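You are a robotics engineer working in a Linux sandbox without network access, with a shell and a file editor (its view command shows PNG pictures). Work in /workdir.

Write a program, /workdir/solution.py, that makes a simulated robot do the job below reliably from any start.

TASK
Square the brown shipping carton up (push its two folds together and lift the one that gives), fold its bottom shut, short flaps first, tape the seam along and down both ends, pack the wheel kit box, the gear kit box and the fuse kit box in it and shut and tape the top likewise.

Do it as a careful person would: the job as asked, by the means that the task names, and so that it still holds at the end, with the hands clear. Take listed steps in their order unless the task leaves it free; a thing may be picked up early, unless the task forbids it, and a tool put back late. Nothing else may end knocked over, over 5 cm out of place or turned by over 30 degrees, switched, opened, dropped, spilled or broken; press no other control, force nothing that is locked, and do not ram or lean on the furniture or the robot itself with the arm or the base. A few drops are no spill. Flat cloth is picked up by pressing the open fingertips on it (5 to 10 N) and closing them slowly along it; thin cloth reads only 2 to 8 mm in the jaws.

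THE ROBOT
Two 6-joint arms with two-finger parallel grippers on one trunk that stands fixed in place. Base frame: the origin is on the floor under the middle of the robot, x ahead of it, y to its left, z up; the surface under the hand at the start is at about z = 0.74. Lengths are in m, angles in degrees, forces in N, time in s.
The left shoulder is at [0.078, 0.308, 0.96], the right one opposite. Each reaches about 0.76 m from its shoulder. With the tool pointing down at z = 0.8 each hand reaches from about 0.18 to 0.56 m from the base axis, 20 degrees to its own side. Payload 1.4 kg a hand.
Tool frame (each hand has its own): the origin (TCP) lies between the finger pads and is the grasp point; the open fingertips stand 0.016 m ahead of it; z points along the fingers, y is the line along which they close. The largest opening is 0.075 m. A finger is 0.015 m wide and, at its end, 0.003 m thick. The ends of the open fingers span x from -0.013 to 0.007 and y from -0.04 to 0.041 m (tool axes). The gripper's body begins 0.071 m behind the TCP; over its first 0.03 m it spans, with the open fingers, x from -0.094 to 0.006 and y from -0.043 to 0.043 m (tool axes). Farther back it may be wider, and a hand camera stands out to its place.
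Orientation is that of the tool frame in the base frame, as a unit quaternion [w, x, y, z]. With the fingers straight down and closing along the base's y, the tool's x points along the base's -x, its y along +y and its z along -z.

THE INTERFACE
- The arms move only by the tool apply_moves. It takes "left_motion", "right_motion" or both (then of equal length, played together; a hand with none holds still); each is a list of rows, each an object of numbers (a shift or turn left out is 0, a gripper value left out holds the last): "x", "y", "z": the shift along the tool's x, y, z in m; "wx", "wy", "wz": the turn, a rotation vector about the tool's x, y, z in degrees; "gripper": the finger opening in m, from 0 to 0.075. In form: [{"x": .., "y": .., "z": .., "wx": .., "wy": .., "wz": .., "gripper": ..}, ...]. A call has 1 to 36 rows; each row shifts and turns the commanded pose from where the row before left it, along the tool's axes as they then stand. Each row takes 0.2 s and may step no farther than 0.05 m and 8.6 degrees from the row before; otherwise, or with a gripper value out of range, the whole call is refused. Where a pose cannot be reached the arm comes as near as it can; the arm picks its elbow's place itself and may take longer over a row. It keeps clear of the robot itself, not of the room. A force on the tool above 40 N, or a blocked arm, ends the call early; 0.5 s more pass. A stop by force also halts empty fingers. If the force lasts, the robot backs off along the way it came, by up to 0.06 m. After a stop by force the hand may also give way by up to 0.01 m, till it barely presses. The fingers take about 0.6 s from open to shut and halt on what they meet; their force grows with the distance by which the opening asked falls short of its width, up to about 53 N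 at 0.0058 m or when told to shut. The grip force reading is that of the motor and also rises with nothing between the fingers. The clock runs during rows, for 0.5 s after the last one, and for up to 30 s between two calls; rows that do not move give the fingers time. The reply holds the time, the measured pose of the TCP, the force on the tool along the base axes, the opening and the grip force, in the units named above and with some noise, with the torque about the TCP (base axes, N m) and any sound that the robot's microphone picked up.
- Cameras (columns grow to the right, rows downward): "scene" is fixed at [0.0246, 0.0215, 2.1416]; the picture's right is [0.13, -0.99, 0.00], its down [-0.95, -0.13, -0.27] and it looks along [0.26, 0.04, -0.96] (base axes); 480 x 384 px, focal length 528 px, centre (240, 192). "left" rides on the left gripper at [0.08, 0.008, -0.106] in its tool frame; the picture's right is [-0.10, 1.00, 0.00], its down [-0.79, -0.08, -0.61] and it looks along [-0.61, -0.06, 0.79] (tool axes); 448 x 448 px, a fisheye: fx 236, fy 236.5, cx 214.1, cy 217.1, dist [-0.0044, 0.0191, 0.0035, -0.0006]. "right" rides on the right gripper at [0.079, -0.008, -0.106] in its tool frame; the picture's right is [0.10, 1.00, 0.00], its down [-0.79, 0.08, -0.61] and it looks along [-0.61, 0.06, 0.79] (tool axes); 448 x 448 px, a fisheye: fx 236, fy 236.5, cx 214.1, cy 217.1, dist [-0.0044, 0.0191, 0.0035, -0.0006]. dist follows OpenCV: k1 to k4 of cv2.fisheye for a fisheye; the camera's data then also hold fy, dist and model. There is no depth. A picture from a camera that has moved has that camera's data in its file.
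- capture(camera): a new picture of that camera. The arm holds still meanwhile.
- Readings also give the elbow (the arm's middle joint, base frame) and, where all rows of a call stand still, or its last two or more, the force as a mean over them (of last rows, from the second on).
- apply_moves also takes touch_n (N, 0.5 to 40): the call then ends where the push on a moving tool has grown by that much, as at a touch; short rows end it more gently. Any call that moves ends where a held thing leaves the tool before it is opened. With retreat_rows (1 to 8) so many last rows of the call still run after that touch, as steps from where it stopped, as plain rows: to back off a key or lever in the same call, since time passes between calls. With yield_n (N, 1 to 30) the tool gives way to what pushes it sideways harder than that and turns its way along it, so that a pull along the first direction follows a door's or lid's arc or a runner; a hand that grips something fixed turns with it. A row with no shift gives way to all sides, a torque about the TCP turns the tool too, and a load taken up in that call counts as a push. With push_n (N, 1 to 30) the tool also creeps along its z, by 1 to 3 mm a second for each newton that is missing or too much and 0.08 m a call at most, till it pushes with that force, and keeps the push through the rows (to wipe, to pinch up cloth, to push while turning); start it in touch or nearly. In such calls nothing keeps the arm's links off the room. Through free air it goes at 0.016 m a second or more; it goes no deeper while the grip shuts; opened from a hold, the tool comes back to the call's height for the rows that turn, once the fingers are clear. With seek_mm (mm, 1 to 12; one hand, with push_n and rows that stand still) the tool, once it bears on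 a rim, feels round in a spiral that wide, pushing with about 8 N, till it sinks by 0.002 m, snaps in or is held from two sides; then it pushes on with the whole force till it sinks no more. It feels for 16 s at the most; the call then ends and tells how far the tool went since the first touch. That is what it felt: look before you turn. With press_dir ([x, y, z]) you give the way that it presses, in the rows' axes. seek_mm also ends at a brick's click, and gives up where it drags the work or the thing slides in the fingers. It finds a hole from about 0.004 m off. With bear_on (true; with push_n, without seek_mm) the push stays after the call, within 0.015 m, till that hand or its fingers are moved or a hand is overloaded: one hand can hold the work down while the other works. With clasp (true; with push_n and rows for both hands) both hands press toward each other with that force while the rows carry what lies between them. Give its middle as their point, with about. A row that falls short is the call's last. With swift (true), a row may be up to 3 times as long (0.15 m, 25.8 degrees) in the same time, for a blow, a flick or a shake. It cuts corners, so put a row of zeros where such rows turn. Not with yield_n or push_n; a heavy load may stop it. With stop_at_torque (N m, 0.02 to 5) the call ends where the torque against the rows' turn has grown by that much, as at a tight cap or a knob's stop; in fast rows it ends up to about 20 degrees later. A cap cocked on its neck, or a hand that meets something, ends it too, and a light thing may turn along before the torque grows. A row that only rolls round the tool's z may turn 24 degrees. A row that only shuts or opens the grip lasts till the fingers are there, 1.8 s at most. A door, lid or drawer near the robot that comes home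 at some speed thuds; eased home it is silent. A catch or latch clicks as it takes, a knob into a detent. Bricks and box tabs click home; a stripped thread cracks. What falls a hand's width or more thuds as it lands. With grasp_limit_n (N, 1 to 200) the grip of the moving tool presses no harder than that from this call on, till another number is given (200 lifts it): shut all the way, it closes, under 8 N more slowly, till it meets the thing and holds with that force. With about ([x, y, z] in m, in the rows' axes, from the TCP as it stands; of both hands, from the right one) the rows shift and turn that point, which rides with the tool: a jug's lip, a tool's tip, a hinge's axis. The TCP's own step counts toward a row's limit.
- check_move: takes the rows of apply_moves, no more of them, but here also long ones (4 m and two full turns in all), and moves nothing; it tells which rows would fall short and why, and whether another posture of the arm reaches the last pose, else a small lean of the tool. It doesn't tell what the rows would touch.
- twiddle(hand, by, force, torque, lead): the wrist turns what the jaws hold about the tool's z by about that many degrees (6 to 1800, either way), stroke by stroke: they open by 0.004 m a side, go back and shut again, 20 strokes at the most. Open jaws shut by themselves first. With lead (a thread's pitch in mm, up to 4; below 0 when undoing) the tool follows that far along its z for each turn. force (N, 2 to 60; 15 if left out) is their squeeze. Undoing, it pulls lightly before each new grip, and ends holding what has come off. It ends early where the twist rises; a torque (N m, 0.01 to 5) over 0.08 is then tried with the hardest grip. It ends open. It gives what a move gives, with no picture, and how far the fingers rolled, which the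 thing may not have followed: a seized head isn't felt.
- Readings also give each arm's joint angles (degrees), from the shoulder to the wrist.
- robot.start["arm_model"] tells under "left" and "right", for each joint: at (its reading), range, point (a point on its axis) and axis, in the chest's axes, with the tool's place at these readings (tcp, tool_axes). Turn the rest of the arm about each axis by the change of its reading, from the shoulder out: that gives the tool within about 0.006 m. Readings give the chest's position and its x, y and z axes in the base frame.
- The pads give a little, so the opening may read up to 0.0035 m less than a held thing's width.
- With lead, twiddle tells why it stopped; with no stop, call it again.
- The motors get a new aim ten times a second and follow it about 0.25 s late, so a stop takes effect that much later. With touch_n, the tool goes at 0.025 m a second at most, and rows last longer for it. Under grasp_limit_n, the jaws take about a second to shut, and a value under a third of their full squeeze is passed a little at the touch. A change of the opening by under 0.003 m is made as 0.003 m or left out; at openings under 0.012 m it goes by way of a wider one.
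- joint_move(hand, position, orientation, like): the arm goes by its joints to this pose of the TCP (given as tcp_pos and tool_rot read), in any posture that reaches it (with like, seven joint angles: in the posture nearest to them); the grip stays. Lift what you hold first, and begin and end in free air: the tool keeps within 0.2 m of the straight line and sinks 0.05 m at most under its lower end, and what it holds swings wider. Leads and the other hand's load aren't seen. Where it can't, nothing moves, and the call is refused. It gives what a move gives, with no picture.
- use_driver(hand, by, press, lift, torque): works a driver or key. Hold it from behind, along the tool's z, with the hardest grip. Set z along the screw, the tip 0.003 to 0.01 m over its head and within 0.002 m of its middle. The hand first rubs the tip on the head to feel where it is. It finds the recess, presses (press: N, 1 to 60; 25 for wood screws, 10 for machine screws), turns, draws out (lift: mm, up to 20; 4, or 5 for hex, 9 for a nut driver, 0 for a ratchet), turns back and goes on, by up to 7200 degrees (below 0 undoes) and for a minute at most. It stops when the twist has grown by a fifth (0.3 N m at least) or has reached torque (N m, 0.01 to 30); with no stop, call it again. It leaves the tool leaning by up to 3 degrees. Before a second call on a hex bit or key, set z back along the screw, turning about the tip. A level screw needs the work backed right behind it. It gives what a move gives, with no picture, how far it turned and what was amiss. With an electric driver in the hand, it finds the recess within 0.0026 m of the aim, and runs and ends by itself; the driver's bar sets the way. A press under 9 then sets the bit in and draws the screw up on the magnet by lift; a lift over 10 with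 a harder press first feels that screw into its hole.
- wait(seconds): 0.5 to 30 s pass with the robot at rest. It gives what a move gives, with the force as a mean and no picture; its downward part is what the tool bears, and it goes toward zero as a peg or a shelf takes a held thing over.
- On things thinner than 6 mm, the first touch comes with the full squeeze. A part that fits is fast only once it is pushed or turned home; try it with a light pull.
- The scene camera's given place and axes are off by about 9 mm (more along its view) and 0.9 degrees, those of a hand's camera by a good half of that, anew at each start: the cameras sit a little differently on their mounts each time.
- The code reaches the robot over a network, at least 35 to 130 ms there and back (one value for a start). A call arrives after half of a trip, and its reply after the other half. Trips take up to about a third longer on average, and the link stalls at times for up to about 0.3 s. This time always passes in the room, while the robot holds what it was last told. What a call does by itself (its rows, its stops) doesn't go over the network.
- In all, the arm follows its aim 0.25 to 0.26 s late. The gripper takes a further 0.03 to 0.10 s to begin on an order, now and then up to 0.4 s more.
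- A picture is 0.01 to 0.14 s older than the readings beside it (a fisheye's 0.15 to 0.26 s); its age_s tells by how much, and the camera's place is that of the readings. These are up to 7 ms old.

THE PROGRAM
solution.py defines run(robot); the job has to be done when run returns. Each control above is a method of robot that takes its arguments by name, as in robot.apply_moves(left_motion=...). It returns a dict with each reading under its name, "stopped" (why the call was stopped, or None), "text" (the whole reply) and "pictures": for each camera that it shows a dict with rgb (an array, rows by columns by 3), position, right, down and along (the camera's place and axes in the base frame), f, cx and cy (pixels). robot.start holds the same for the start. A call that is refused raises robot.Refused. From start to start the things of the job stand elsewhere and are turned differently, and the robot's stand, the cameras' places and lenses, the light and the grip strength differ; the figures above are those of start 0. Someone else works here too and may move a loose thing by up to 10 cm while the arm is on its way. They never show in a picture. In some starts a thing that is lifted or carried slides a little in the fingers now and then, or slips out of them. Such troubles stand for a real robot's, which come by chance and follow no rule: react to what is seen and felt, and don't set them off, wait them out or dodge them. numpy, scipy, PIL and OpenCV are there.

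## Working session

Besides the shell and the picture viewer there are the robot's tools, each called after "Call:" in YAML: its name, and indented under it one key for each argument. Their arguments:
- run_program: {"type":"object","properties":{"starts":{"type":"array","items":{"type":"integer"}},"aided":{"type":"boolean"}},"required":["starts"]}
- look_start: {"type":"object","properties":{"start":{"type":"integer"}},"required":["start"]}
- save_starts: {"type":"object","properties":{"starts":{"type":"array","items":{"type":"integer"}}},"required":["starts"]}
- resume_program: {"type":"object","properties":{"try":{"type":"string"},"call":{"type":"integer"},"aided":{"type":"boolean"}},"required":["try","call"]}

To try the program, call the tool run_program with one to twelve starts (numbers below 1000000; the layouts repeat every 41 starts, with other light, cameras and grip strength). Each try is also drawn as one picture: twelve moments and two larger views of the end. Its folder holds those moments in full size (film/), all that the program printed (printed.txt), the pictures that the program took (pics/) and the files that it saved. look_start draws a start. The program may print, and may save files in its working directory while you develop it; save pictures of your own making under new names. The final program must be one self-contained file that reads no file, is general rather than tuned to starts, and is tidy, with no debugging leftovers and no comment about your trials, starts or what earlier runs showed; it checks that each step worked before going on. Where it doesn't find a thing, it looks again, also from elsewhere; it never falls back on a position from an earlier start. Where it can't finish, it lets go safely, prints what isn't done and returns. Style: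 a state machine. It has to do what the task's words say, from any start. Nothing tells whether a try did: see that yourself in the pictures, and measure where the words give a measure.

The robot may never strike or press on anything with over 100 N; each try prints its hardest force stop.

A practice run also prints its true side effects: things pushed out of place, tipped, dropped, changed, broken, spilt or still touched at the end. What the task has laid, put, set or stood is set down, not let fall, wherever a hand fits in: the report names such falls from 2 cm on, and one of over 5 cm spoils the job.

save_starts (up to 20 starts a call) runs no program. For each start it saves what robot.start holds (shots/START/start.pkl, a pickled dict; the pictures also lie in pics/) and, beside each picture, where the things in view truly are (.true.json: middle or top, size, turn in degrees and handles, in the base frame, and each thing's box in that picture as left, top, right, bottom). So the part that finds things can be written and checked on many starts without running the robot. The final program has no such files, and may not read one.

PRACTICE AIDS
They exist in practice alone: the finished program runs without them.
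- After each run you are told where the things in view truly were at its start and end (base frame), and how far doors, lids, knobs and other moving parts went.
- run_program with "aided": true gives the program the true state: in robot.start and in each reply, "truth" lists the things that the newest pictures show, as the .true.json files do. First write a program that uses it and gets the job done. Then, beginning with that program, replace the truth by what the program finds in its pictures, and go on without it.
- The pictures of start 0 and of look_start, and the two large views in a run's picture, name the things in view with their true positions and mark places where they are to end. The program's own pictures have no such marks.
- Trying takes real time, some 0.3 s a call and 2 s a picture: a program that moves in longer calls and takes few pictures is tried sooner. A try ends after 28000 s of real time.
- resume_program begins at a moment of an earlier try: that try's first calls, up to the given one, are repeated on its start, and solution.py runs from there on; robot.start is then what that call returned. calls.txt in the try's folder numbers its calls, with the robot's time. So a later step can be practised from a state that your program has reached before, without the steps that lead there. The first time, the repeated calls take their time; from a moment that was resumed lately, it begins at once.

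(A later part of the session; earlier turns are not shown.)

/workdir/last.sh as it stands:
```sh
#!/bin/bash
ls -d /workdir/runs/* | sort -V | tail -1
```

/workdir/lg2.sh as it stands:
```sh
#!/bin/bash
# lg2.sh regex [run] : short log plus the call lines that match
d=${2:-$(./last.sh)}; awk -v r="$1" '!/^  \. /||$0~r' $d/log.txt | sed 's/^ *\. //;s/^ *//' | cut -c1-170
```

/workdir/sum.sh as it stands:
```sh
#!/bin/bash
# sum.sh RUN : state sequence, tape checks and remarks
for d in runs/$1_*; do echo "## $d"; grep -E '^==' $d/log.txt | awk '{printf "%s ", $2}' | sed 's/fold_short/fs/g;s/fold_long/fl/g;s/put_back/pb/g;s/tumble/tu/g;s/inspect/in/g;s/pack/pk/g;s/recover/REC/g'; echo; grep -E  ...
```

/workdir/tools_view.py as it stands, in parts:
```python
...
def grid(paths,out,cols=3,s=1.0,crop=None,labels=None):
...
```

```bash
cd /workdir; cat src/b_rig.py; cat dev2.py; ./sum.sh 064
```

```text
def read_pose(reading, hand):
    w, x, y, z = reading[hand + '_tool_rot']
    return Pose(reading[hand + '_tcp_pos'], Rotation.from_quat([x, y, z, w]).as_matrix())


def picture_pose(picture):
    axes = np.column_stack([picture['right'], picture['down'], picture['along']])
    return Pose(picture['position'], Rotation.from_matrix(axes).as_matrix())


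Order = collections.namedtuple('Order', 'sent aim drag goal')


class Arm:
    """Turns goals for the true tool into orders, which lead it by the joints' errors, friction and give."""

    def __init__(self, hand, start):
        self.hand, self.errors, self.opening = hand, np.zeros(12), 0.075
        self.mount = read_pose(start, hand).inverse() @ picture_pose(start['pictures'][hand])
        self.order, self.sure = None, True
        self.stand(read_pose(start, hand))

    def stand(self, sent):
        q = inverse(self.hand, sent)[0]
        self.order = Order(sent, q, np.zeros(6), forward(self.hand, q + self.errors[:6]))

    def joints(self, read):
        """The joint angles behind a reading of the tool, but for the errors of their zeros."""
        q = inverse(self.hand, read)[0]
        return q + bending(self.hand, q, self.order.goal.wrench)[1] - PLAY * self.order.drag

    def orders(self, goals):
        out = [self.order]
        for goal in goals:
            q, margin = inverse(self.hand, goal)
            if margin < -5:
                raise Trouble('the %s hand cannot reach %s' % (self.hand, np.round(goal.p, 2)))
            aim = q - self.errors[:6] - sum(bending(self.hand, q, goal.wrench))
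            drag = np.clip(out[-1].drag + (aim - out[-1].aim) / 0.25, -1, 1)
            sent = forward(self.hand, np.clip(aim + (FRICTION + PLAY) * drag - SAG, *JOINT_RANGE.T))
            out.append(Order(sent, aim, drag, goal))
        return out


def steps(a, b, step, turn):
    return max(np.linalg.norm(b.p - a.p) / step, np.linalg.norm(rotvec(a.R.T @ b.R)) / turn)


class Rig:
    """The robot: both arms, their grippers and their cameras."""

    def __init__(self, robot):
        self.robot, self.reading, self.heard, self.held = robot, robot.start, collections.Counter(), None
        self.arms = {hand: Arm(hand, robot.start) for hand in HANDS}

    def goal(self, hand):
        return self.arms[hand].order.goal

    def pose(self, hand):
        arm = self.arms[hand]
        return forward(hand, arm.joints(read_pose(self.reading, hand)) + arm.errors[:6])

    def width(self, hand):
        return self.reading[hand + '_grip_width']

    def call(self, control, hands, **arguments):
        try:
            self.reading = getattr(self.robot, control)(**arguments)
            self.heard.update(re.findall(r'\b(rip|snap)\b', self.reading['text']))
            problem = self.reading['stopped'] or ('out of reach' in self.reading['text'] and 'an arm fell short')
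        except self.robot.Refused as refusal:
            problem = str(refusal)
        if problem:
            for hand in hands:
                self.arms[hand].stand(read_pose(self.reading, hand))
                self.arms[hand].sure = False
            raise Trouble(problem)

    def path(self, keys, step, turn, arc):
        here = {hand: self.goal(hand) for key in keys for hand in key}
        path = {hand: [] for hand in here}
        for key in keys:
            there = {**here, **key}
            rows = max(max(steps(here[h], there[h], step, turn),
                           np.linalg.norm(there[h].wrench[:3] - here[h].wrench[:3]) / 2, 1) for h in here)
            ends = {h: (inverse(h, here[h])[0], inverse(h, there[h])[0]) for h in here}
            if arc:
                rows = max(rows, *(np.abs(b - a).max() / turn for a, b in ends.values()))
            for t in np.linspace(0, 1, math.ceil(rows) + 1)[1:]:
                for hand, (a, b) in ends.items():
                    pose = here[hand].toward(there[hand], t)
                    on = forward(hand, a + t * (b - a)) if arc and t < 1 else pose
                    path[hand].append(Pose(on.p, on.R, pose.wrench))
            here = there
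        return path

    def move(self, *keys, step=0.025, turn=6.0, arc=False, grip=None, rest=0, **options):
        """Go through the keys ({hand: goal}), straight or (arc) by the joints, and stand for `rest` rows."""
        path = self.path(keys, step, turn, arc)
        plans = {hand: self.arms[hand].orders(goals + goals[-1:] * rest) for hand, goals in path.items()}
        for hand, opening in (grip or {}).items():
            self.arms[hand].opening = opening
        rows = []
        for before, after in itertools.pairwise(zip(*plans.values())):
            parts = math.ceil(max(1, *(steps(a.sent, b.sent, 0.048, 8.3) for a, b in zip(before, after))))
            rows += [[b._replace(sent=a.sent.toward(b.sent, k / parts)) for a, b in zip(before, after)]
                     for k in range(1, parts + 1)]
        size = math.ceil(len(rows) / math.ceil(len(rows) / 36))
        for first in range(0, len(rows), size):
            self.send(dict(zip(plans, zip(*rows[first:first + size]))), options)

    def send(self, orders, options):
        motion = {}
        for hand, column in orders.items():
            arm, rows = self.arms[hand], []
            for order in column:
                step, arm.order = arm.order.sent.inverse() @ order.sent, order
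                numbers = map(float, (*step.p, *rotvec(step.R), arm.opening))
                rows.append(dict(zip(('x', 'y', 'z', 'wx', 'wy', 'wz', 'gripper'), numbers)))
            motion[hand + '_motion'] = rows
        self.call('apply_moves', orders, **motion, **options)

    def regain(self, hand):
        """After a stop, and in free air: send the arm to an absolute pose, so that its command is known again."""
        arm = self.arms[hand]
        if not arm.sure:
            x, y, z, w = Rotation.from_matrix(arm.order.sent.R).as_quat().tolist()
            self.call('joint_move', [hand], hand=hand, position=arm.order.sent.p.tolist(), orientation=[w, x, y, z])
            arm.sure = True

    def grip(self, hand, opening, limit=200):
        self.arms[hand].opening = opening
        self.call('apply_moves', [hand], **{hand + '_motion': [{'gripper': opening}]}, grasp_limit_n=limit)
        return self.width(hand)

    def wait(self, seconds):
        self.call('wait', HANDS, seconds=seconds)

    def view(self, hand):
        arm, picture = self.arms[hand], self.robot.capture(camera=hand)['pictures'][hand]
        view = View(picture, hand, arm.joints(picture_pose(picture) @ arm.mount.inverse()))
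        view.pose = camera_pose(hand, view.q, arm.mount, arm.errors)
        return view

# ---------------------------------------------------------------- development only
import pickle, base64, time, traceback, sys, types
_LOG = []
def log(*a):
    if not _LOG: _LOG.append(open('log.txt', 'w'))
    print(*a, file=_LOG[0], flush=True)
def f3(v): return '[' + ' '.join('%.3f' % a for a in v) + ']'
def f0(v): return '[' + ' '.join('%d' % round(a) for a in v) + ']'
D = types.SimpleNamespace(truth={}, job=None, looks=[], gauge=Pose([0, 0, -0.004], np.eye(3)), state='', true=None)
class Counted:
    def __init__(s, robot, n=0):
        s.robot, s.n, s.start, s.Refused = robot, n, robot.start, robot.Refused
    def __getattr__(s, name):
        f = getattr(s.robot, name)
        def call(**k):
            s.n += 1
            r = f(**k)
            if name == 'capture': D.truth.update({t['name']: t for t in r.get('truth') or []})
            else:
                D.truth = {}
                extra = [l for l in r['text'].split('\n') if l and not l.startswith(('stops so far', 'time', 'left_', 'right_', 'chest', 'left joints', 'right joints'))]
                if extra: log('   >> #%d' % s.n, ' | '.join(extra)[:200].replace('heard: ', '').replace('rip, ', 'r'))
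            return r
        return call
def caller():
    f = sys._getframe(2)
    while f.f_code.co_name in ('move', 'send', '_send'): f = f.f_back
    return '%s:%d' % (f.f_code.co_name, f.f_lineno - f.f_code.co_firstlineno)
_send0 = Rig.send
def _send(g, orders, options):
    try: _send0(g, orders, options)
    finally:
        for h in orders:
            P, G = g.pose(h), orders[h][-1].goal
            log('  . #%d %s %s p%s e%s er%s F%s ff%s g%.0f' % (g.robot.n, caller(), h[0], f3(P.at(TIP)), f0((P.at(TIP) - G.at(TIP)) * 1000), f0(rotvec(P.R @ G.R.T)), f0(g.reading[h + '_force']), f0(G.wrench[:3]), 1000 * g.width(h)))
    if re.match(OPT.get('peek', '$'), caller()): peek(caller())
Rig.send = _send
NAMES = ('left', 'back', 'right', 'front')
def true_carton(prior):
    T = {k.replace('brown shipping carton', '').strip(): t for k, t in D.truth.items() if 'carton' in k}
    c = prior.but(flaps=prior.flaps.copy()); known = np.zeros((2, 4), bool)
    for w, n in enumerate(NAMES):
        if n + ' wall' in T: c.spread = 180 - T[n + ' wall']['now'] if n == 'back' else T[n + ' wall']['now']
        for e, m in enumerate(('bottom', 'top')):
            if '%s %s flap' % (n, m) in T: c.flaps[e, w] = T['%s %s flap' % (n, m)]['now']; known[e, w] = True
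    A, B = [], []
    for w, n in enumerate(NAMES):
        t = T.get('' if n == 'front' else n + ' wall')
        if t: A.append(c.wall(w).mean(0)); B.append(t['centre'])
        for e, m in enumerate(('bottom', 'top')):
            t = T.get('%s %s flap' % (n, m))
            if t: A += [c.flap(e, w).mean(0), c.flap(e, w)[:2].mean(0)]; B += [t['centre'], t['pivot']]
    if len(A) < 4: return None
    A, B = np.array(A), D.gauge.at(np.array(B)); R = Rotation.align_vectors(B - B.mean(0), A - A.mean(0))[0].as_matrix()
    return c.but(pose=Pose(B.mean(0) - R @ A.mean(0), R), known=known)
def true_thing(thing):
    if isinstance(thing, Carton): return true_carton(thing)
    t = D.truth.get('red tape gun' if isinstance(thing, Gun) else thing.name)
    if not t: return None
    p = np.array(t['centre']) - (0 if isinstance(thing, Gun) else thing.size[2] / 2) * Z
    return thing.but(pose=D.gauge @ Pose(p, rot(Z, t['yaw'])), tilt=t['tilt'])
def tell(t):
    if t is None: return 'None'
    s = '%s y%.0f' % (f3(t.pose.p), t.yaw)
    if isinstance(t, Carton):
        tilt = math.degrees(math.acos(min(1, np.abs(t.pose.R[2]).max())))
        s += ' t%d%s sp%.0f ' % (t.turns, '+%.0f' % tilt if tilt > 1.5 else '', t.spread) + ''.join(f0(f) if np.abs(f).max() > 2.5 else '-' for f in t.flaps)
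    return s + (' tilt%d' % t.tilt if getattr(t, 'tilt', 0) else '')
def peek(tag):
    D.job.rig.robot.capture(camera='scene'); t = true_carton(D.true or D.job.carton); D.true = t or D.true
    log('   peek', tag, tell(t))
def pack_view(v):
    return dict(png=cv2.imencode('.png', v.rgb)[1].tobytes(), hand=v.hand, q=v.q, p=v.pose.p, R=v.pose.R, focal=v.focal, centre=v.centre, lens=v.lens)
def dump(t): return t and dict(vars(t), pose=(t.pose.p, t.pose.R), cls=type(t).__name__)
def watch(cls, name):
    plain = getattr(cls, name)
    def method(self, views, *a, **k):
        if getattr(D, 'busy', 0): return plain(self, views, *a, **k)
        D.busy = 1; t0 = time.time()
        try: seen = plain(self, views, *a, **k)
        finally: D.busy = 0
        true = true_thing((D.true or self) if cls is Carton else self)
        if cls is Carton and true: D.true = true
        D.looks.append(dict(state=D.state, n=D.job.rig.robot.n, how=name, views=[pack_view(v) for v in views] if name != 'found' or cls is Carton or D.state != 'survey' else None, prior=dump(self), seen=dump(seen), true=dump(true)))
        err = ''
        if true and seen:
            err = ' e%s %.0f' % (f0(1000 * (seen.pose.p - true.pose.p)[:2]), wrap(seen.yaw - true.yaw, 180))
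            if cls is Carton and true.spread > 10: err += ' s%.0f f%s' % (seen.spread - true.spread, f0((seen.flaps - true.flaps)[true.turns // 2]))
        log('  %s %s %s%s fit%.2f' % (name[0], getattr(self, 'name', cls.__name__)[:3], tell(true) if true else '?' + tell(seen), err, seen.fit if seen else 0))
        if true and name == 'refined' and cls.__name__ in OPT.get('truth', '') and (cls is not Carton or true.spread > 10):
            if cls is Carton:
                R = rot(Z, true.yaw - 90) @ rot(Y, 90 * true.turns) @ Carton().pose.R
                return true.but(pose=Pose(true.pose.p, R)).rested()
            return true
        return seen
    setattr(cls, name, method)
for _c in (Carton, Gun, Kit):
    for _n in ('found', 'refined', 'checked'): watch(_c, _n)
_tc = Carton.tape_contrast
def _tape_contrast(c, views):
    out = _tc(c, views); log('  tape', f3(out), dict(D.job.rig.heard)); return out
Carton.tape_contrast = _tape_contrast
_print = print
def print(*a, **k):
    if not k: log('!!', *a)
    _print(*a, **k)
_view0 = Rig.view
def _view(g, hand):
    v = _view0(g, hand)
    if D.state == 'survey': D.early = {**getattr(D, 'early', {}), **D.truth}; D.truth = dict(D.early)
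    return v
Rig.view = _view
def gauge(job):
    P = [(t.pose.p, s.pose.p) for s in job.kits + [job.carton] * 3 for t in [true_thing(s)] if t and np.linalg.norm(t.pose.p - s.pose.p) < 0.04]
    if len(P) < 4: return
    A, B = (np.array(P)[:, k, :2] @ [1, 1j] for k in (0, 1)); w = np.angle(np.vdot(A - A.mean(), B - B.mean())); t = B.mean() - np.exp(1j * w) * A.mean()
    D.gauge = Pose([t.real, t.imag, -0.004], rot(Z, math.degrees(w))); log('  gauge %s %.1f' % (f3(D.gauge.p), math.degrees(w)))
def freeze(o):
    if isinstance(o, Pose): return ('#P', o.p, o.R, o.wrench)
    if isinstance(o, Order): return ('#O', [freeze(x) for x in o])
    if isinstance(o, (Thing, Arm, Rig, Job)): return ('#C', type(o).__name__, {k: freeze(v) for k, v in vars(o).items() if k not in ('robot', 'views')})
    if type(o) is dict: return {k: freeze(v) for k, v in o.items() if k not in ('pictures', 'truth')}
    if type(o) in (list, tuple): return [freeze(x) for x in o]
    return o
def thaw(o):
    if type(o) is tuple and o and type(o[0]) is str:
        if o[0] == '#P': return Pose(*o[1:])
        if o[0] == '#O': return Order(*thaw(o[1]))
        if o[0] == '#C':
            c = globals()[o[1]]; x = c.__new__(c); vars(x).update(thaw(o[2])); return x
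    if type(o) is dict: return {k: thaw(v) for k, v in o.items()}
    if type(o) is list: return [thaw(x) for x in o]
    return o
def traced(name, f):
    @functools.wraps(f)
    def state(job):
        D.state = name; n = job.rig.robot.n
        if name not in ('look', 'decide'): log('== %s #%d t%.0f' % (name, n, job.rig.reading['time']))
        if name != 'survey' and n != getattr(D, 'saved', 0):
            D.saved = n
            pickle.dump(dict(job=freeze(job), n=n, state=name, gauge=freeze(D.gauge), true=freeze(D.true)), open('ck_%d.pkl' % n, 'wb'))
        if eval(OPT.get('stop', '0'), globals(), dict(job=job, state=name)): return None
        out = f(job)
        if name == 'survey': gauge(job)
        return out
    return state
def run(robot):
    if CHECKPOINT:
        ck = pickle.loads(base64.b64decode(CHECKPOINT)); init = Rig.__init__; Rig.__init__ = lambda g, r: None; job = Job(robot); Rig.__init__ = init; vars(job).update(vars(thaw(ck['job'])))
        job.rig.robot = Counted(robot, ck['n']); D.gauge, D.true = thaw(ck['gauge']), thaw(ck['true']); Job.survey = functools.wraps(Job.survey)(lambda j: getattr(j, ck['state'])); job.tries['survey'] = 0; job.tries[ck['state']] -= 1
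    else: job = Job(Counted(robot))
    D.job = job
    for name in STATES:
        if hasattr(Job, name) and not (CHECKPOINT and name == 'survey'): setattr(Job, name, traced(name, getattr(Job, name)))
    try: job.run()
    except Exception: log('!!', [(x.name, x.lineno) for x in traceback.extract_tb(sys.exc_info()[2])][2:], repr(sys.exc_info()[1])[:200])
    log('== end #%d t%.0f' % (job.rig.robot.n, job.rig.reading['time']))
    pickle.dump(D.looks, open('looks.pkl', 'wb'))
STATES = 'survey look decide lay open square tumble pack fold_short fold_long tape inspect put_back recover give_up'.split()
## runs/064_start142
survey lay lay open square tu fs fs fs fl fl fl fl fl tape in pb pb tu tu tu pk pk pk pk pk REC pk REC pk REC pk REC pk REC pk REC pk REC pk REC pk REC pk REC pk REC pk REC pk give_up REC end 
  tape [0.195 0.195 0.152 nan] {'rip': 12, 'snap': 1}
!! pack: the gear kit box is not to be seen
!! pack: the gear kit box is not to be seen
!! pack: the gear kit box is not to be seen
!! pack: the gear kit box is not to be seen
!! pack: the gear kit box is not to be seen
!! pack: the gear kit box is not to be seen
!! pack: the gear kit box is not to be seen
!! pack: the gear kit box is not to be seen
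!! pack: the gear kit box is not to be seen
!! pack: the gear kit box is not to be seen
!! pack: the gear kit box is not to be seen
!! pack: the gear kit box is not to be seen
!! pack: the gear kit box is not to be seen
!! Not done: packing the gear kit box, packing the fuse kit box, shutting and taping its top
## runs/064_start49
survey lay lay open square tu REC REC REC REC REC REC REC REC REC REC REC REC give_up REC end 
!! look: the carton is not to be seen
!! look: the carton is not to be seen
!! look: the carton is not to be seen
!! look: the carton is not to be seen
!! look: the carton is not to be seen
!! look: the carton is not to be seen
!! look: the carton is not to be seen
!! look: the carton is not to be seen
!! look: the carton is not to be seen
!! look: the carton is not to be seen
!! look: the carton is not to be seen
!! look: the carton is not to be seen
!! look: the carton is not to be seen
!! Not done: shutting and taping its bottom, packing the wheel kit box, packing the gear kit box, packing the fuse kit box, shutting and taping its top
## runs/064_start53
survey lay open open REC lay open REC open square tu fs fs fs fl fl fl fl tape REC fl fl tape in pb pb tu tu tu pk pk REC pk REC pk REC pk REC pk REC pk REC pk pk pk REC pk REC pk REC pk give_up REC end 
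   >> #44 stopped in row 36 (right hand): the arm was blocked (hand on something outside); the commanded pose is now the measured one
!! open: stopped in row 36 (right hand): the arm was blocked (hand on something outside); the commanded pose is now the measured one
   >> #60 stopped in row 18 (right hand): the arm was blocked (hand on something outside); the commanded pose is now the measured one
!! open: stopped in row 18 (right hand): the arm was blocked (hand on something outside); the commanded pose is now the measured one
   >> #213 thud | stopped in row 1 (right hand): the held thing left the tool; the commanded pose is now the measured one
!! tape: stopped in row 1 (right hand): the held thing left the tool; the commanded pose is now the measured one
  tape [0.172 0.172 0.079 nan] {'rip': 12, 'snap': 1}
!! pack: the fingers missed the wheel kit box
!! pack: the fingers missed the wheel kit box
!! pack: the fingers missed the wheel kit box
!! pack: the fingers missed the wheel kit box
!! pack: the fingers missed the wheel kit box
!! pack: the fingers missed the wheel kit box
!! pack: the fingers missed the gear kit box
!! pack: the fingers missed the gear kit box
!! pack: the fingers missed the gear kit box
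!! pack: the fingers missed the gear kit box
!! Not done: packing the gear kit box, packing the fuse kit box, shutting and taping its top
## runs/064_start62
survey lay lay open square tu fs fs fs fl fl fl fl tape in pb pb tu tu tu pk pk pk REC REC REC REC REC REC REC REC REC REC REC REC give_up REC end 
  tape [0.239 0.239 0.186 nan] {'rip': 11, 'snap': 1}
!! look: the carton is not to be seen
!! look: the carton is not to be seen
!! look: the carton is not to be seen
!! look: the carton is not to be seen
!! look: the carton is not to be seen
!! look: the carton is not to be seen
!! look: the carton is not to be seen
!! look: the carton is not to be seen
!! look: the carton is not to be seen
!! look: the carton is not to be seen
!! look: the carton is not to be seen
!! look: the carton is not to be seen
!! look: the carton is not to be seen
!! Not done: packing the gear kit box, packing the fuse kit box, shutting and taping its top
## runs/064_start64
survey lay lay open REC open square tu fs fs fs fs fl fl fl fl fl tape REC fl tape in REC REC REC REC REC REC REC REC REC REC give_up REC end 
   >> #41 stopped in row 34 (right hand): the arm was blocked (hand on something outside); the commanded pose is now the measured one
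!! open: stopped in row 34 (right hand): the arm was blocked (hand on something outside); the commanded pose is now the measured one
   >> #191 stopped in row 7 (right hand): the held thing left the tool; the commanded pose is now the measured one
!! tape: stopped in row 7 (right hand): the held thing left the tool; the commanded pose is now the measured one
!! inspect: the carton is not to be seen
!! look: the carton is not to be seen
!! look: the carton is not to be seen
!! look: the carton is not to be seen
!! look: the carton is not to be seen
!! look: the carton is not to be seen
!! look: the carton is not to be seen
!! look: the carton is not to be seen
!! look: the carton is not to be seen
!! look: the carton is not to be seen
!! look: the carton is not to be seen
!! Not done: shutting and taping its bottom, packing the wheel kit box, packing the gear kit box, packing the fuse kit box, shutting and taping its top, putting the tape gun back
## runs/064_start74
survey lay lay open square tu fs fs fs fl fl fl fl fl tape REC fl fl tape in pb pb tu tu tu pk pk pk pk pk pk pk fs fs fs fs fl fl fl fl tape in pb pb end 
!! tape: the tape has not taken on the end wall
   >> #209 snap, rsnap
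  tape [0.315 0.315 0.315 0.313] {'rip': 4, 'snap': 2}
   >> #495 snap, rip
  tape [0.279 0.279 0.270 0.304] {'rip': 13, 'snap': 2}
## runs/064_start78
survey lay lay open square tu fs fs fs fl fl fl fl tape in pb pb tu tu tu pk pk pk REC REC REC REC REC REC REC REC REC REC REC REC give_up REC end 
  tape [0.198 0.198 0.101 nan] {'rip': 13, 'snap': 1}
!! look: the carton is not to be seen
!! look: the carton is not to be seen
!! look: the carton is not to be seen
!! look: the carton is not to be seen
!! look: the carton is not to be seen
!! look: the carton is not to be seen
!! look: the carton is not to be seen
!! look: the carton is not to be seen
!! look: the carton is not to be seen
!! look: the carton is not to be seen
!! look: the carton is not to be seen
!! look: the carton is not to be seen
!! look: the carton is not to be seen
!! Not done: packing the gear kit box, packing the fuse kit box, shutting and taping its top
## runs/064_start80
survey lay open square tu fs fs fs fs fs fl fl fl fl tape in pb pb tu tu tu pk pk pk pk pk pk pk fs fs fs fs fl fs fl fs fl fs fl fs fl fs fl fs fl fs fl give_up REC end 
  tape [0.148 0.148 0.103 nan] {'rip': 14, 'snap': 1}
!! Not done: shutting and taping its top
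```

```bash
cd /workdir; for s in 62 78; do echo "#### $s"; ./lg2.sh 'take|put|stow|shift' runs/064_start$s | awk '/== pack/{p=1} p' | head -48; done
```

```text
#### 62
== pack #239 t572
#240 shift:14 l p[0.370 0.107 0.916] e[-2 5 -2] er[2 0 0] F[0 0 3] ff[0 0 0] g0
#240 shift:14 r p[0.354 -0.204 0.914] e[-3 -3 -4] er[-2 0 0] F[0 -1 2] ff[0 0 0] g0
#241 shift:15 l p[0.366 0.091 0.787] e[-6 5 -1] er[0 1 0] F[1 2 2] ff[0 0 0] g0
#241 shift:15 r p[0.351 -0.187 0.786] e[-6 -1 -2] er[0 1 0] F[0 -1 2] ff[0 0 0] g0
#242 shift:16 l p[0.386 -0.025 0.781] e[-1 5 -7] er[1 1 1] F[5 -4 -3] ff[0 0 0] g0
#242 shift:16 r p[0.387 -0.303 0.788] e[0 -1 0] er[0 0 0] F[-6 2 2] ff[0 0 0] g0
#243 shift:17 l p[0.391 -0.017 0.919] e[4 -2 1] er[0 -1 0] F[-2 -1 -3] ff[0 0 0] g0
#243 shift:17 r p[0.389 -0.319 0.915] e[2 -2 -3] er[0 -1 0] F[0 1 -3] ff[0 0 0] g0
r car [0.389 -0.168 0.788] y88 t3 sp87 [96 90 96 90]- e[-1 1] 0 s-0 f[3 3 2 0] fit0.39
== pack #246 t592
r whe [0.479 0.278 0.744] y-91 e[3 0] -1 fit0.65
#250 take:2 l p[0.478 0.279 0.911] e[-4 2 1] er[0 1 1] F[-1 2 2] ff[0 0 0] g75
#251 take:3 l p[0.482 0.278 0.822] e[1 1 2] er[0 -1 0] F[0 0 2] ff[0 0 0] g75
c whe [0.479 0.278 0.744] y-91 e[3 1] 0 fit0.50
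#253 take:7 l p[0.482 0.278 0.762] e[1 -1 2] er[0 0 0] F[0 0 3] ff[0 0 0] g75
#256 put:3 l p[0.325 0.063 0.765] e[2 0 3] er[0 -1 0] F[1 0 2] ff[0 0 -1] g55
#257 put:4 l p[0.323 0.066 0.754] e[-1 3 2] er[0 0 0] F[2 0 8] ff[0 0 2] g54
#259 put:11 l p[0.326 0.063 0.787] e[3 0 0] er[0 0 0] F[1 1 -3] ff[0 0 0] g61
#260 put:12 l p[0.328 0.061 0.901] e[5 -2 -1] er[0 -1 0] F[1 0 -2] ff[0 0 0] g61
== pack #260 t625
r whe [0.319 0.066 0.736] y-90 e[3 -2] 0 fit0.57
#264 take:2 r p[0.318 0.086 0.900] e[-4 -1 -2] er[0 0 -1] F[-5 -12 -4] ff[0 0 0] g75
#265 take:3 r p[0.317 0.087 0.810] e[-5 0 -2] er[0 0 1] F[-7 -10 -1] ff[0 0 0] g75
c whe [0.319 0.066 0.736] y-90 e[4 0] -0 fit0.34
#267 take:7 r p[0.320 0.093 0.750] e[-3 4 -2] er[1 0 0] F[2 2 2] ff[0 0 0] g75
#269 stow:6 r p[0.417 -0.169 0.953] e[-1 6 -4] er[1 0 0] F[5 4 1] ff[0 0 -1] g54
#270 stow:7 r p[0.416 -0.172 0.894] e[-2 4 -3] er[1 0 1] F[0 2 2] ff[0 0 -1] g54
#271 put:3 r p[0.420 -0.178 0.781] e[2 -2 13] er[-2 -1 1] F[-1 3 9] ff[0 0 -1] g54
#272 put:4 r p[0.422 -0.179 0.779] e[4 -3 21] er[-3 -2 1] F[-3 4 17] ff[0 0 2] g54
#274 put:11 r p[0.421 -0.181 0.791] e[3 -5 -1] er[-2 -1 0] F[-1 -1 -2] ff[0 0 0] g61
#275 put:12 r p[0.424 -0.178 0.937] e[6 -2 -1] er[-1 -2 0] F[-1 0 -3] ff[0 0 0] g61
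r car [0.432 -0.366 0.788] y94 t3 sp87 [96 90 96 90]- e[-19 221] 2 s2 f[1 2 2 7] fit0.11
r car [0.432 -0.366 0.788] y94 t3 sp87 [96 90 96 90]- e[-19 221] 2 s2 f[1 2 2 7] fit0.11
r car [0.432 -0.366 0.788] y94 t3 sp87 [96 90 96 90]- e[-19 221] 2 s2 f[1 2 2 7] fit0.11
r car [0.432 -0.366 0.788] y94 t3 sp87 [96 90 96 90]- e[-10 222] -3 s-2 f[2 1 0 0] fit0.09
r car [0.432 -0.366 0.788] y94 t3 sp87 [96 90 96 90]- e[-10 222] -3 s-2 f[2 1 0 0] fit0.09
r car [0.432 -0.366 0.788] y94 t3 sp87 [96 90 96 90]- e[-10 222] -3 s-2 f[2 1 0 0] fit0.09
!! look: the carton is not to be seen
== recover #281 t681
r car [0.432 -0.366 0.788] y94 t3 sp87 [96 90 96 90]- e[-10 224] -2 s-0 f[3 -7 0 12] fit0.11
r car [0.432 -0.366 0.788] y94 t3 sp87 [96 90 96 90]- e[-10 224] -2 s-0 f[3 -7 0 12] fit0.11
r car [0.432 -0.366 0.788] y94 t3 sp87 [96 90 96 90]- e[-10 224] -2 s-0 f[3 -7 0 12] fit0.11
r car [0.432 -0.366 0.788] y94 t3 sp87 [96 90 96 90]- e[-10 224] -4 s-2 f[3 16 0 -2] fit0.09
r car [0.432 -0.366 0.788] y94 t3 sp87 [96 90 96 90]- e[-10 224] -4 s-2 f[3 16 0 -2] fit0.09
r car [0.432 -0.366 0.788] y94 t3 sp87 [96 90 96 90]- e[-10 224] -4 s-2 f[3 16 0 -2] fit0.09
!! look: the carton is not to be seen
== recover #288 t733
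#### 78
== pack #241 t570
#242 shift:14 l p[0.378 0.109 0.915] e[1 5 -3] er[1 0 -1] F[1 0 3] ff[0 0 0] g0
#242 shift:14 r p[0.371 -0.198 0.915] e[-2 0 -3] er[-1 0 0] F[0 0 2] ff[0 0 0] g0
#243 shift:15 l p[0.375 0.092 0.789] e[-2 3 1] er[0 1 0] F[1 1 1] ff[0 0 0] g0
#243 shift:15 r p[0.368 -0.182 0.786] e[-6 1 -2] er[0 1 0] F[0 -1 2] ff[0 0 0] g0
#244 shift:16 l p[0.387 -0.027 0.792] e[6 0 4] er[-1 -1 0] F[-6 10 2] ff[0 6 0] g0
#244 shift:16 r p[0.378 -0.257 0.785] e[-2 1 -3] er[-2 0 0] F[-6 -2 1] ff[0 -6 0] g0
#245 shift:16 l p[0.389 -0.112 0.778] e[2 4 -10] er[1 1 0] F[6 -5 -3] ff[0 0 0] g0
#245 shift:16 r p[0.386 -0.386 0.789] e[-1 2 1] er[0 0 0] F[-4 4 1] ff[0 0 0] g0
#246 shift:17 l p[0.393 -0.102 0.916] e[6 -1 -2] er[0 -1 0] F[0 0 -2] ff[0 0 0] g0
#246 shift:17 r p[0.389 -0.403 0.913] e[2 0 -5] er[-1 0 0] F[1 1 -2] ff[0 0 0] g0
r car [0.387 -0.249 0.788] y89 t3 sp88 [96 90 96 90]- e[-1 3] 1 s-1 f[5 2 2 -3] fit0.34
== pack #249 t593
r whe [0.464 0.190 0.744] y-90 e[3 -4] 0 fit0.66
#253 take:2 l p[0.468 0.189 0.911] e[1 3 1] er[0 0 2] F[-9 4 -4] ff[0 0 0] g75
#254 take:3 l p[0.471 0.186 0.820] e[4 0 0] er[0 0 0] F[1 1 2] ff[0 0 0] g75
c whe [0.464 0.190 0.744] y-90 e[1 -3] 0 fit0.49
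#256 take:7 l p[0.469 0.186 0.761] e[4 -1 1] er[0 -1 -1] F[1 1 2] ff[0 0 0] g75
#259 put:3 l p[0.313 -0.015 0.763] e[3 2 1] er[0 0 0] F[0 1 2] ff[0 0 -1] g55
#260 put:4 l p[0.312 -0.014 0.752] e[2 2 0] er[0 0 0] F[3 0 7] ff[0 0 2] g55
#262 put:11 l p[0.314 -0.015 0.784] e[4 1 -3] er[0 0 0] F[0 0 -2] ff[0 0 0] g60
#263 put:12 l p[0.316 -0.017 0.898] e[6 -1 -4] er[0 -1 0] F[1 0 -2] ff[0 0 0] g60
== pack #263 t624
r whe [0.307 -0.011 0.736] y-89 e[1 -1] 1 fit0.61
#267 take:2 r p[0.309 0.013 0.903] e[1 3 1] er[1 0 -2] F[-4 -8 -2] ff[0 0 0] g75
#268 take:3 r p[0.309 0.014 0.810] e[1 4 -2] er[0 0 1] F[1 0 3] ff[0 0 0] g75
c whe [0.307 -0.011 0.736] y-89 e[2 1] -0 fit0.60
#270 take:7 r p[0.310 0.018 0.752] e[1 6 0] er[0 -1 0] F[1 0 2] ff[0 0 0] g75
#272 stow:6 r p[0.415 -0.248 0.952] e[-2 6 -5] er[0 0 -1] F[7 4 1] ff[0 0 -1] g55
#273 stow:7 r p[0.416 -0.248 0.896] e[-1 6 -1] er[0 0 1] F[-2 2 2] ff[0 0 -1] g55
#274 put:3 r p[0.426 -0.248 0.779] e[9 6 12] er[0 -2 1] F[0 4 9] ff[0 0 -1] g55
#275 put:4 r p[0.428 -0.249 0.777] e[12 5 20] er[-1 -3 1] F[-2 4 16] ff[0 0 2] g54
#277 put:11 r p[0.422 -0.256 0.793] e[5 -1 0] er[-1 -1 1] F[0 0 -3] ff[0 0 0] g61
#278 put:12 r p[0.425 -0.255 0.939] e[8 -1 1] er[-1 -1 0] F[0 1 -2] ff[0 0 0] g61
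r car [0.422 -0.435 0.788] y94 t3 sp88 [96 90 96 90]- e[-3 221] -4 s-2 f[2 -2 -2 -1] fit0.11
r car [0.422 -0.435 0.788] y94 t3 sp88 [96 90 96 90]- e[-3 221] -4 s-2 f[2 -2 -2 -1] fit0.11
r car [0.422 -0.435 0.788] y94 t3 sp88 [96 90 96 90]- e[-3 221] -4 s-2 f[2 -2 -2 -1] fit0.11
r car [0.422 -0.435 0.788] y94 t3 sp88 [96 90 96 90]- e[-3 222] -4 s-3 f[2 -1 0 -2] fit0.12
r car [0.422 -0.435 0.788] y94 t3 sp88 [96 90 96 90]- e[-3 222] -4 s-3 f[2 -1 0 -2] fit0.12
r car [0.422 -0.435 0.788] y94 t3 sp88 [96 90 96 90]- e[-3 222] -4 s-3 f[2 -1 0 -2] fit0.12
!! look: the carton is not to be seen
== recover #284 t679
r car [0.422 -0.435 0.788] y94 t3 sp88 [96 90 96 90]- e[-3 224] -4 s-2 f[2 -1 -1 0] fit0.08
r car [0.422 -0.435 0.788] y94 t3 sp88 [96 90 96 90]- e[-3 224] -4 s-2 f[2 -1 -1 0] fit0.08
r car [0.422 -0.435 0.788] y94 t3 sp88 [96 90 96 90]- e[-3 224] -4 s-2 f[2 -1 -1 0] fit0.08
r car [0.422 -0.435 0.788] y94 t3 sp88 [96 90 96 90]- e[-3 224] -4 s-2 f[2 -1 -2 0] fit0.11
r car [0.422 -0.435 0.788] y94 t3 sp88 [96 90 96 90]- e[-3 224] -4 s-2 f[2 -1 -2 0] fit0.11
r car [0.422 -0.435 0.788] y94 t3 sp88 [96 90 96 90]- e[-3 224] -4 s-2 f[2 -1 -2 0] fit0.11
```

```bash
cd /workdir; ls runs/064_start62 | grep -v '^ck' ; ls runs/064_start62/film runs/064_start62/pics | head -150 | tr '\n' ' '; grep -nE '^ *(26[0-9]|27[0-9]|28[0-1])\b' runs/064_start62/calls.txt | cut -c1-220
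```

```text
calls.txt
film
film.png
log.txt
looks.pkl
pics
printed.txt
solution.py
runs/064_start62/film: 00_0s.png 01_35s.png 02_86s.png 03_142s.png 04_204s.png 05_286s.png 06_361s.png 07_500s.png 08_733s.png 09_1017s.png 10_1165s.png 11_1311s.png  runs/064_start62/pics: 000_left.json 000_left.png 000_right.json 000_right.png 000_scene.json 000_scene.png 002_left.json 002_left.png 003_right.json 003_right.png 006_left.json 006_left.png 007_right.json 007_right.png 011_left.json 011_left.png 012_right.json 012_right.png 015_left.json 015_left.png 016_right.json 016_right.png 019_left.json 019_left.png 020_right.json 020_right.png 022_left.json 022_left.png 023_right.json 023_right.png 026_left.json 026_left.png 027_right.json 027_right.png 029_left.json 029_left.png 030_right.json 030_right.png 033_left.json 033_left.png 034_right.json 034_right.png 041_left.json 041_left.png 042_right.json 042_right.png 048_left.json 048_left.png 050_right.json 050_right.png 062_left.json 062_left.png 063_right.json 063_right.png 075_left.json 075_left.png 076_right.json 076_right.png 086_left.json 086_left.png 087_right.json 087_right.png 103_left.json 103_left.png 104_right.json 104_right.png 119_left.json 119_left.png 120_right.json 120_right.png 128_left.json 128_left.png 129_right.json 129_right.png 137_left.json 137_left.png 138_right.json 138_right.png 153_left.json 153_left.png 154_right.json 154_right.png 170_left.json 170_left.png 171_right.json 171_right.png 177_right.json 177_right.png 180_right.json 180_right.png 191_right.json 191_right.png 194_right.json 194_right.png 227_left.json 227_left.png 228_right.json 228_right.png 230_left.json 230_left.png 232_right.json 232_right.png 235_right.json 235_right.png 238_right.json 238_right.png 248_right.json 248_right.png 251_left.json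 251_left.png 252_right.json 252_right.png 258_left.json 258_left.png 259_right.json 259_right.png 268_left.json 268_left.png 269_right.json 269_right.png 278_left.json 278_left.png 279_right.json 279_right.png 285_left.json 285_left.png 286_right.json 286_right.png 290_left.json 290_left.png 293_left.json 293_left.png 305_right.json 305_right.png 308_right.json 260:260 624.9 s apply_moves
261:261 628.3 s apply_moves
262:262 633.2 s apply_moves
263:263 633.3 s capture
264:264 635.5 s apply_moves
265:265 637.8 s apply_moves
266:266 637.9 s capture
267:267 640.5 s apply_moves
268:268 642.7 s apply_moves
269:269 647.4 s apply_moves
270:270 649.0 s apply_moves
271:271 651.6 s apply_moves
272:272 653.2 s apply_moves
273:273 654.2 s apply_moves
274:274 655.6 s apply_moves
275:275 657.4 s apply_moves
276:276 662.1 s apply_moves
277:277 662.2 s capture
278:278 662.3 s capture
279:279 681.0 s apply_moves
280:280 681.1 s capture
281:281 681.2 s capture
```

```bash
cd /workdir; ls runs/064_start62/pics | grep png | tr '\n' ' ' | cut -c 700-1400; cat tools_view.py; ./lg2.sh '.' runs/064_start62 | awk '/== pack #260/{p=1} p' | head -12;  ./lg2.sh '.' runs/064_start62 | awk '/put:12 r/{p++} p>=4' | head -8
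```

```text
t.png 238_right.png 248_right.png 251_left.png 252_right.png 258_left.png 259_right.png 268_left.png 269_right.png 278_left.png 279_right.png 285_left.png 286_right.png 290_left.png 293_left.png 305_right.png 308_right.png 319_left.png 320_right.png 323_left.png 324_right.png 327_left.png 328_right.png 331_left.png 332_right.png 335_left.png 336_right.png 339_left.png 340_right.png 343_left.png 344_right.png 347_left.png 348_right.png 351_left.png 352_right.png 355_left.png 356_right.png 359_left.png 360_right.png 363_left.png 364_right.png 367_left.png 368_right.png 370_left.png 371_right.png 375_left.png 376_right.png 378_left.png 379_right.png 382_left.png 383_right.png 386_left.png 387_ri
import sys, cv2, numpy as np
def up(path, out, s=3, crop=None):
    im=cv2.imread(path)
    if crop: im=im[crop[1]:crop[3],crop[0]:crop[2]]
    cv2.imwrite(out, cv2.resize(im,None,fx=s,fy=s,interpolation=cv2.INTER_CUBIC))
def grid(paths,out,cols=3,s=1.0,crop=None,labels=None):
    ims=[]
    for i,p in enumerate(paths):
        im=cv2.imread(p) if isinstance(p,str) else p
        if crop: im=im[crop[1]:crop[3],crop[0]:crop[2]]
        im=cv2.resize(im,None,fx=s,fy=s,interpolation=cv2.INTER_CUBIC if s>1 else cv2.INTER_AREA)
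        l=labels[i] if labels else (p[-22:] if isinstance(p,str) else str(i))
        cv2.putText(im,str(l),(3,14),0,0.45,(0,0,0),3);cv2.putText(im,str(l),(3,14),0,0.45,(0,255,255),1)
        ims.append(im)
    h=max(i.shape[0] for i in ims); w=max(i.shape[1] for i in ims)
    rows=(len(ims)+cols-1)//cols
    G=np.zeros((rows*h,cols*w,3),np.uint8)
    for i,im in enumerate(ims):
        r,c=divmod(i,cols); G[r*h:r*h+im.shape[0],c*w:c*w+im.shape[1]]=im
    cv2.imwrite(out,G)
== pack #260 t625
#261 pack:12 l p[0.304 0.420 1.016] e[-1 0 1] er[0 0 0] F[4 2 4] ff[0 0 0] g61
#262 views_of:1 r p[0.308 0.061 0.927] e[-1 4 -2] er[0 -1 0] F[-5 -8 -4] ff[0 0 0] g75
r whe [0.319 0.066 0.736] y-90 e[3 -2] 0 fit0.57
#264 take:2 r p[0.318 0.086 0.900] e[-4 -1 -2] er[0 0 -1] F[-5 -12 -4] ff[0 0 0] g75
#265 take:3 r p[0.317 0.087 0.810] e[-5 0 -2] er[0 0 1] F[-7 -10 -1] ff[0 0 0] g75
c whe [0.319 0.066 0.736] y-90 e[4 0] -0 fit0.34
#267 take:7 r p[0.320 0.093 0.750] e[-3 4 -2] er[1 0 0] F[2 2 2] ff[0 0 0] g75
#269 stow:6 r p[0.417 -0.169 0.953] e[-1 6 -4] er[1 0 0] F[5 4 1] ff[0 0 -1] g54
#270 stow:7 r p[0.416 -0.172 0.894] e[-2 4 -3] er[1 0 1] F[0 2 2] ff[0 0 -1] g54
#271 put:3 r p[0.420 -0.178 0.781] e[2 -2 13] er[-2 -1 1] F[-1 3 9] ff[0 0 -1] g54
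#272 put:4 r p[0.422 -0.179 0.779] e[4 -3 21] er[-3 -2 1] F[-3 4 17] ff[0 0 2] g54
#275 put:12 r p[0.424 -0.178 0.937] e[6 -2 -1] er[-1 -2 0] F[-1 0 -3] ff[0 0 0] g61
#276 views_of:1 l p[0.343 -0.036 1.047] e[-2 1 0] er[0 0 0] F[-5 6 -7] ff[0 0 0] g75
#276 views_of:1 r p[0.289 -0.241 1.051] e[-4 1 -1] er[0 0 0] F[2 2 4] ff[0 0 0] g75
r car [0.432 -0.366 0.788] y94 t3 sp87 [96 90 96 90]- e[-19 221] 2 s2 f[1 2 2 7] fit0.11
r car [0.432 -0.366 0.788] y94 t3 sp87 [96 90 96 90]- e[-19 221] 2 s2 f[1 2 2 7] fit0.11
r car [0.432 -0.366 0.788] y94 t3 sp87 [96 90 96 90]- e[-19 221] 2 s2 f[1 2 2 7] fit0.11
#279 views_of:1 l p[0.268 -0.058 1.030] e[0 -1 -1] er[0 0 0] F[3 -4 4] ff[0 0 0] g75
#279 views_of:1 r p[0.345 -0.275 0.982] e[0 0 -4] er[0 -1 0] F[0 1 3] ff[0 0 0] g75
```

```bash
cd /workdir; python3 -c "
from tools_view import *
d='runs/064_start62/pics/'
grid([d+n for n in ['285_left.png','286_right.png','305_right.png','308_right.png','319_left.png','320_right.png']],'v/a.png',3,0.9)"
```

```text
(no output)
```

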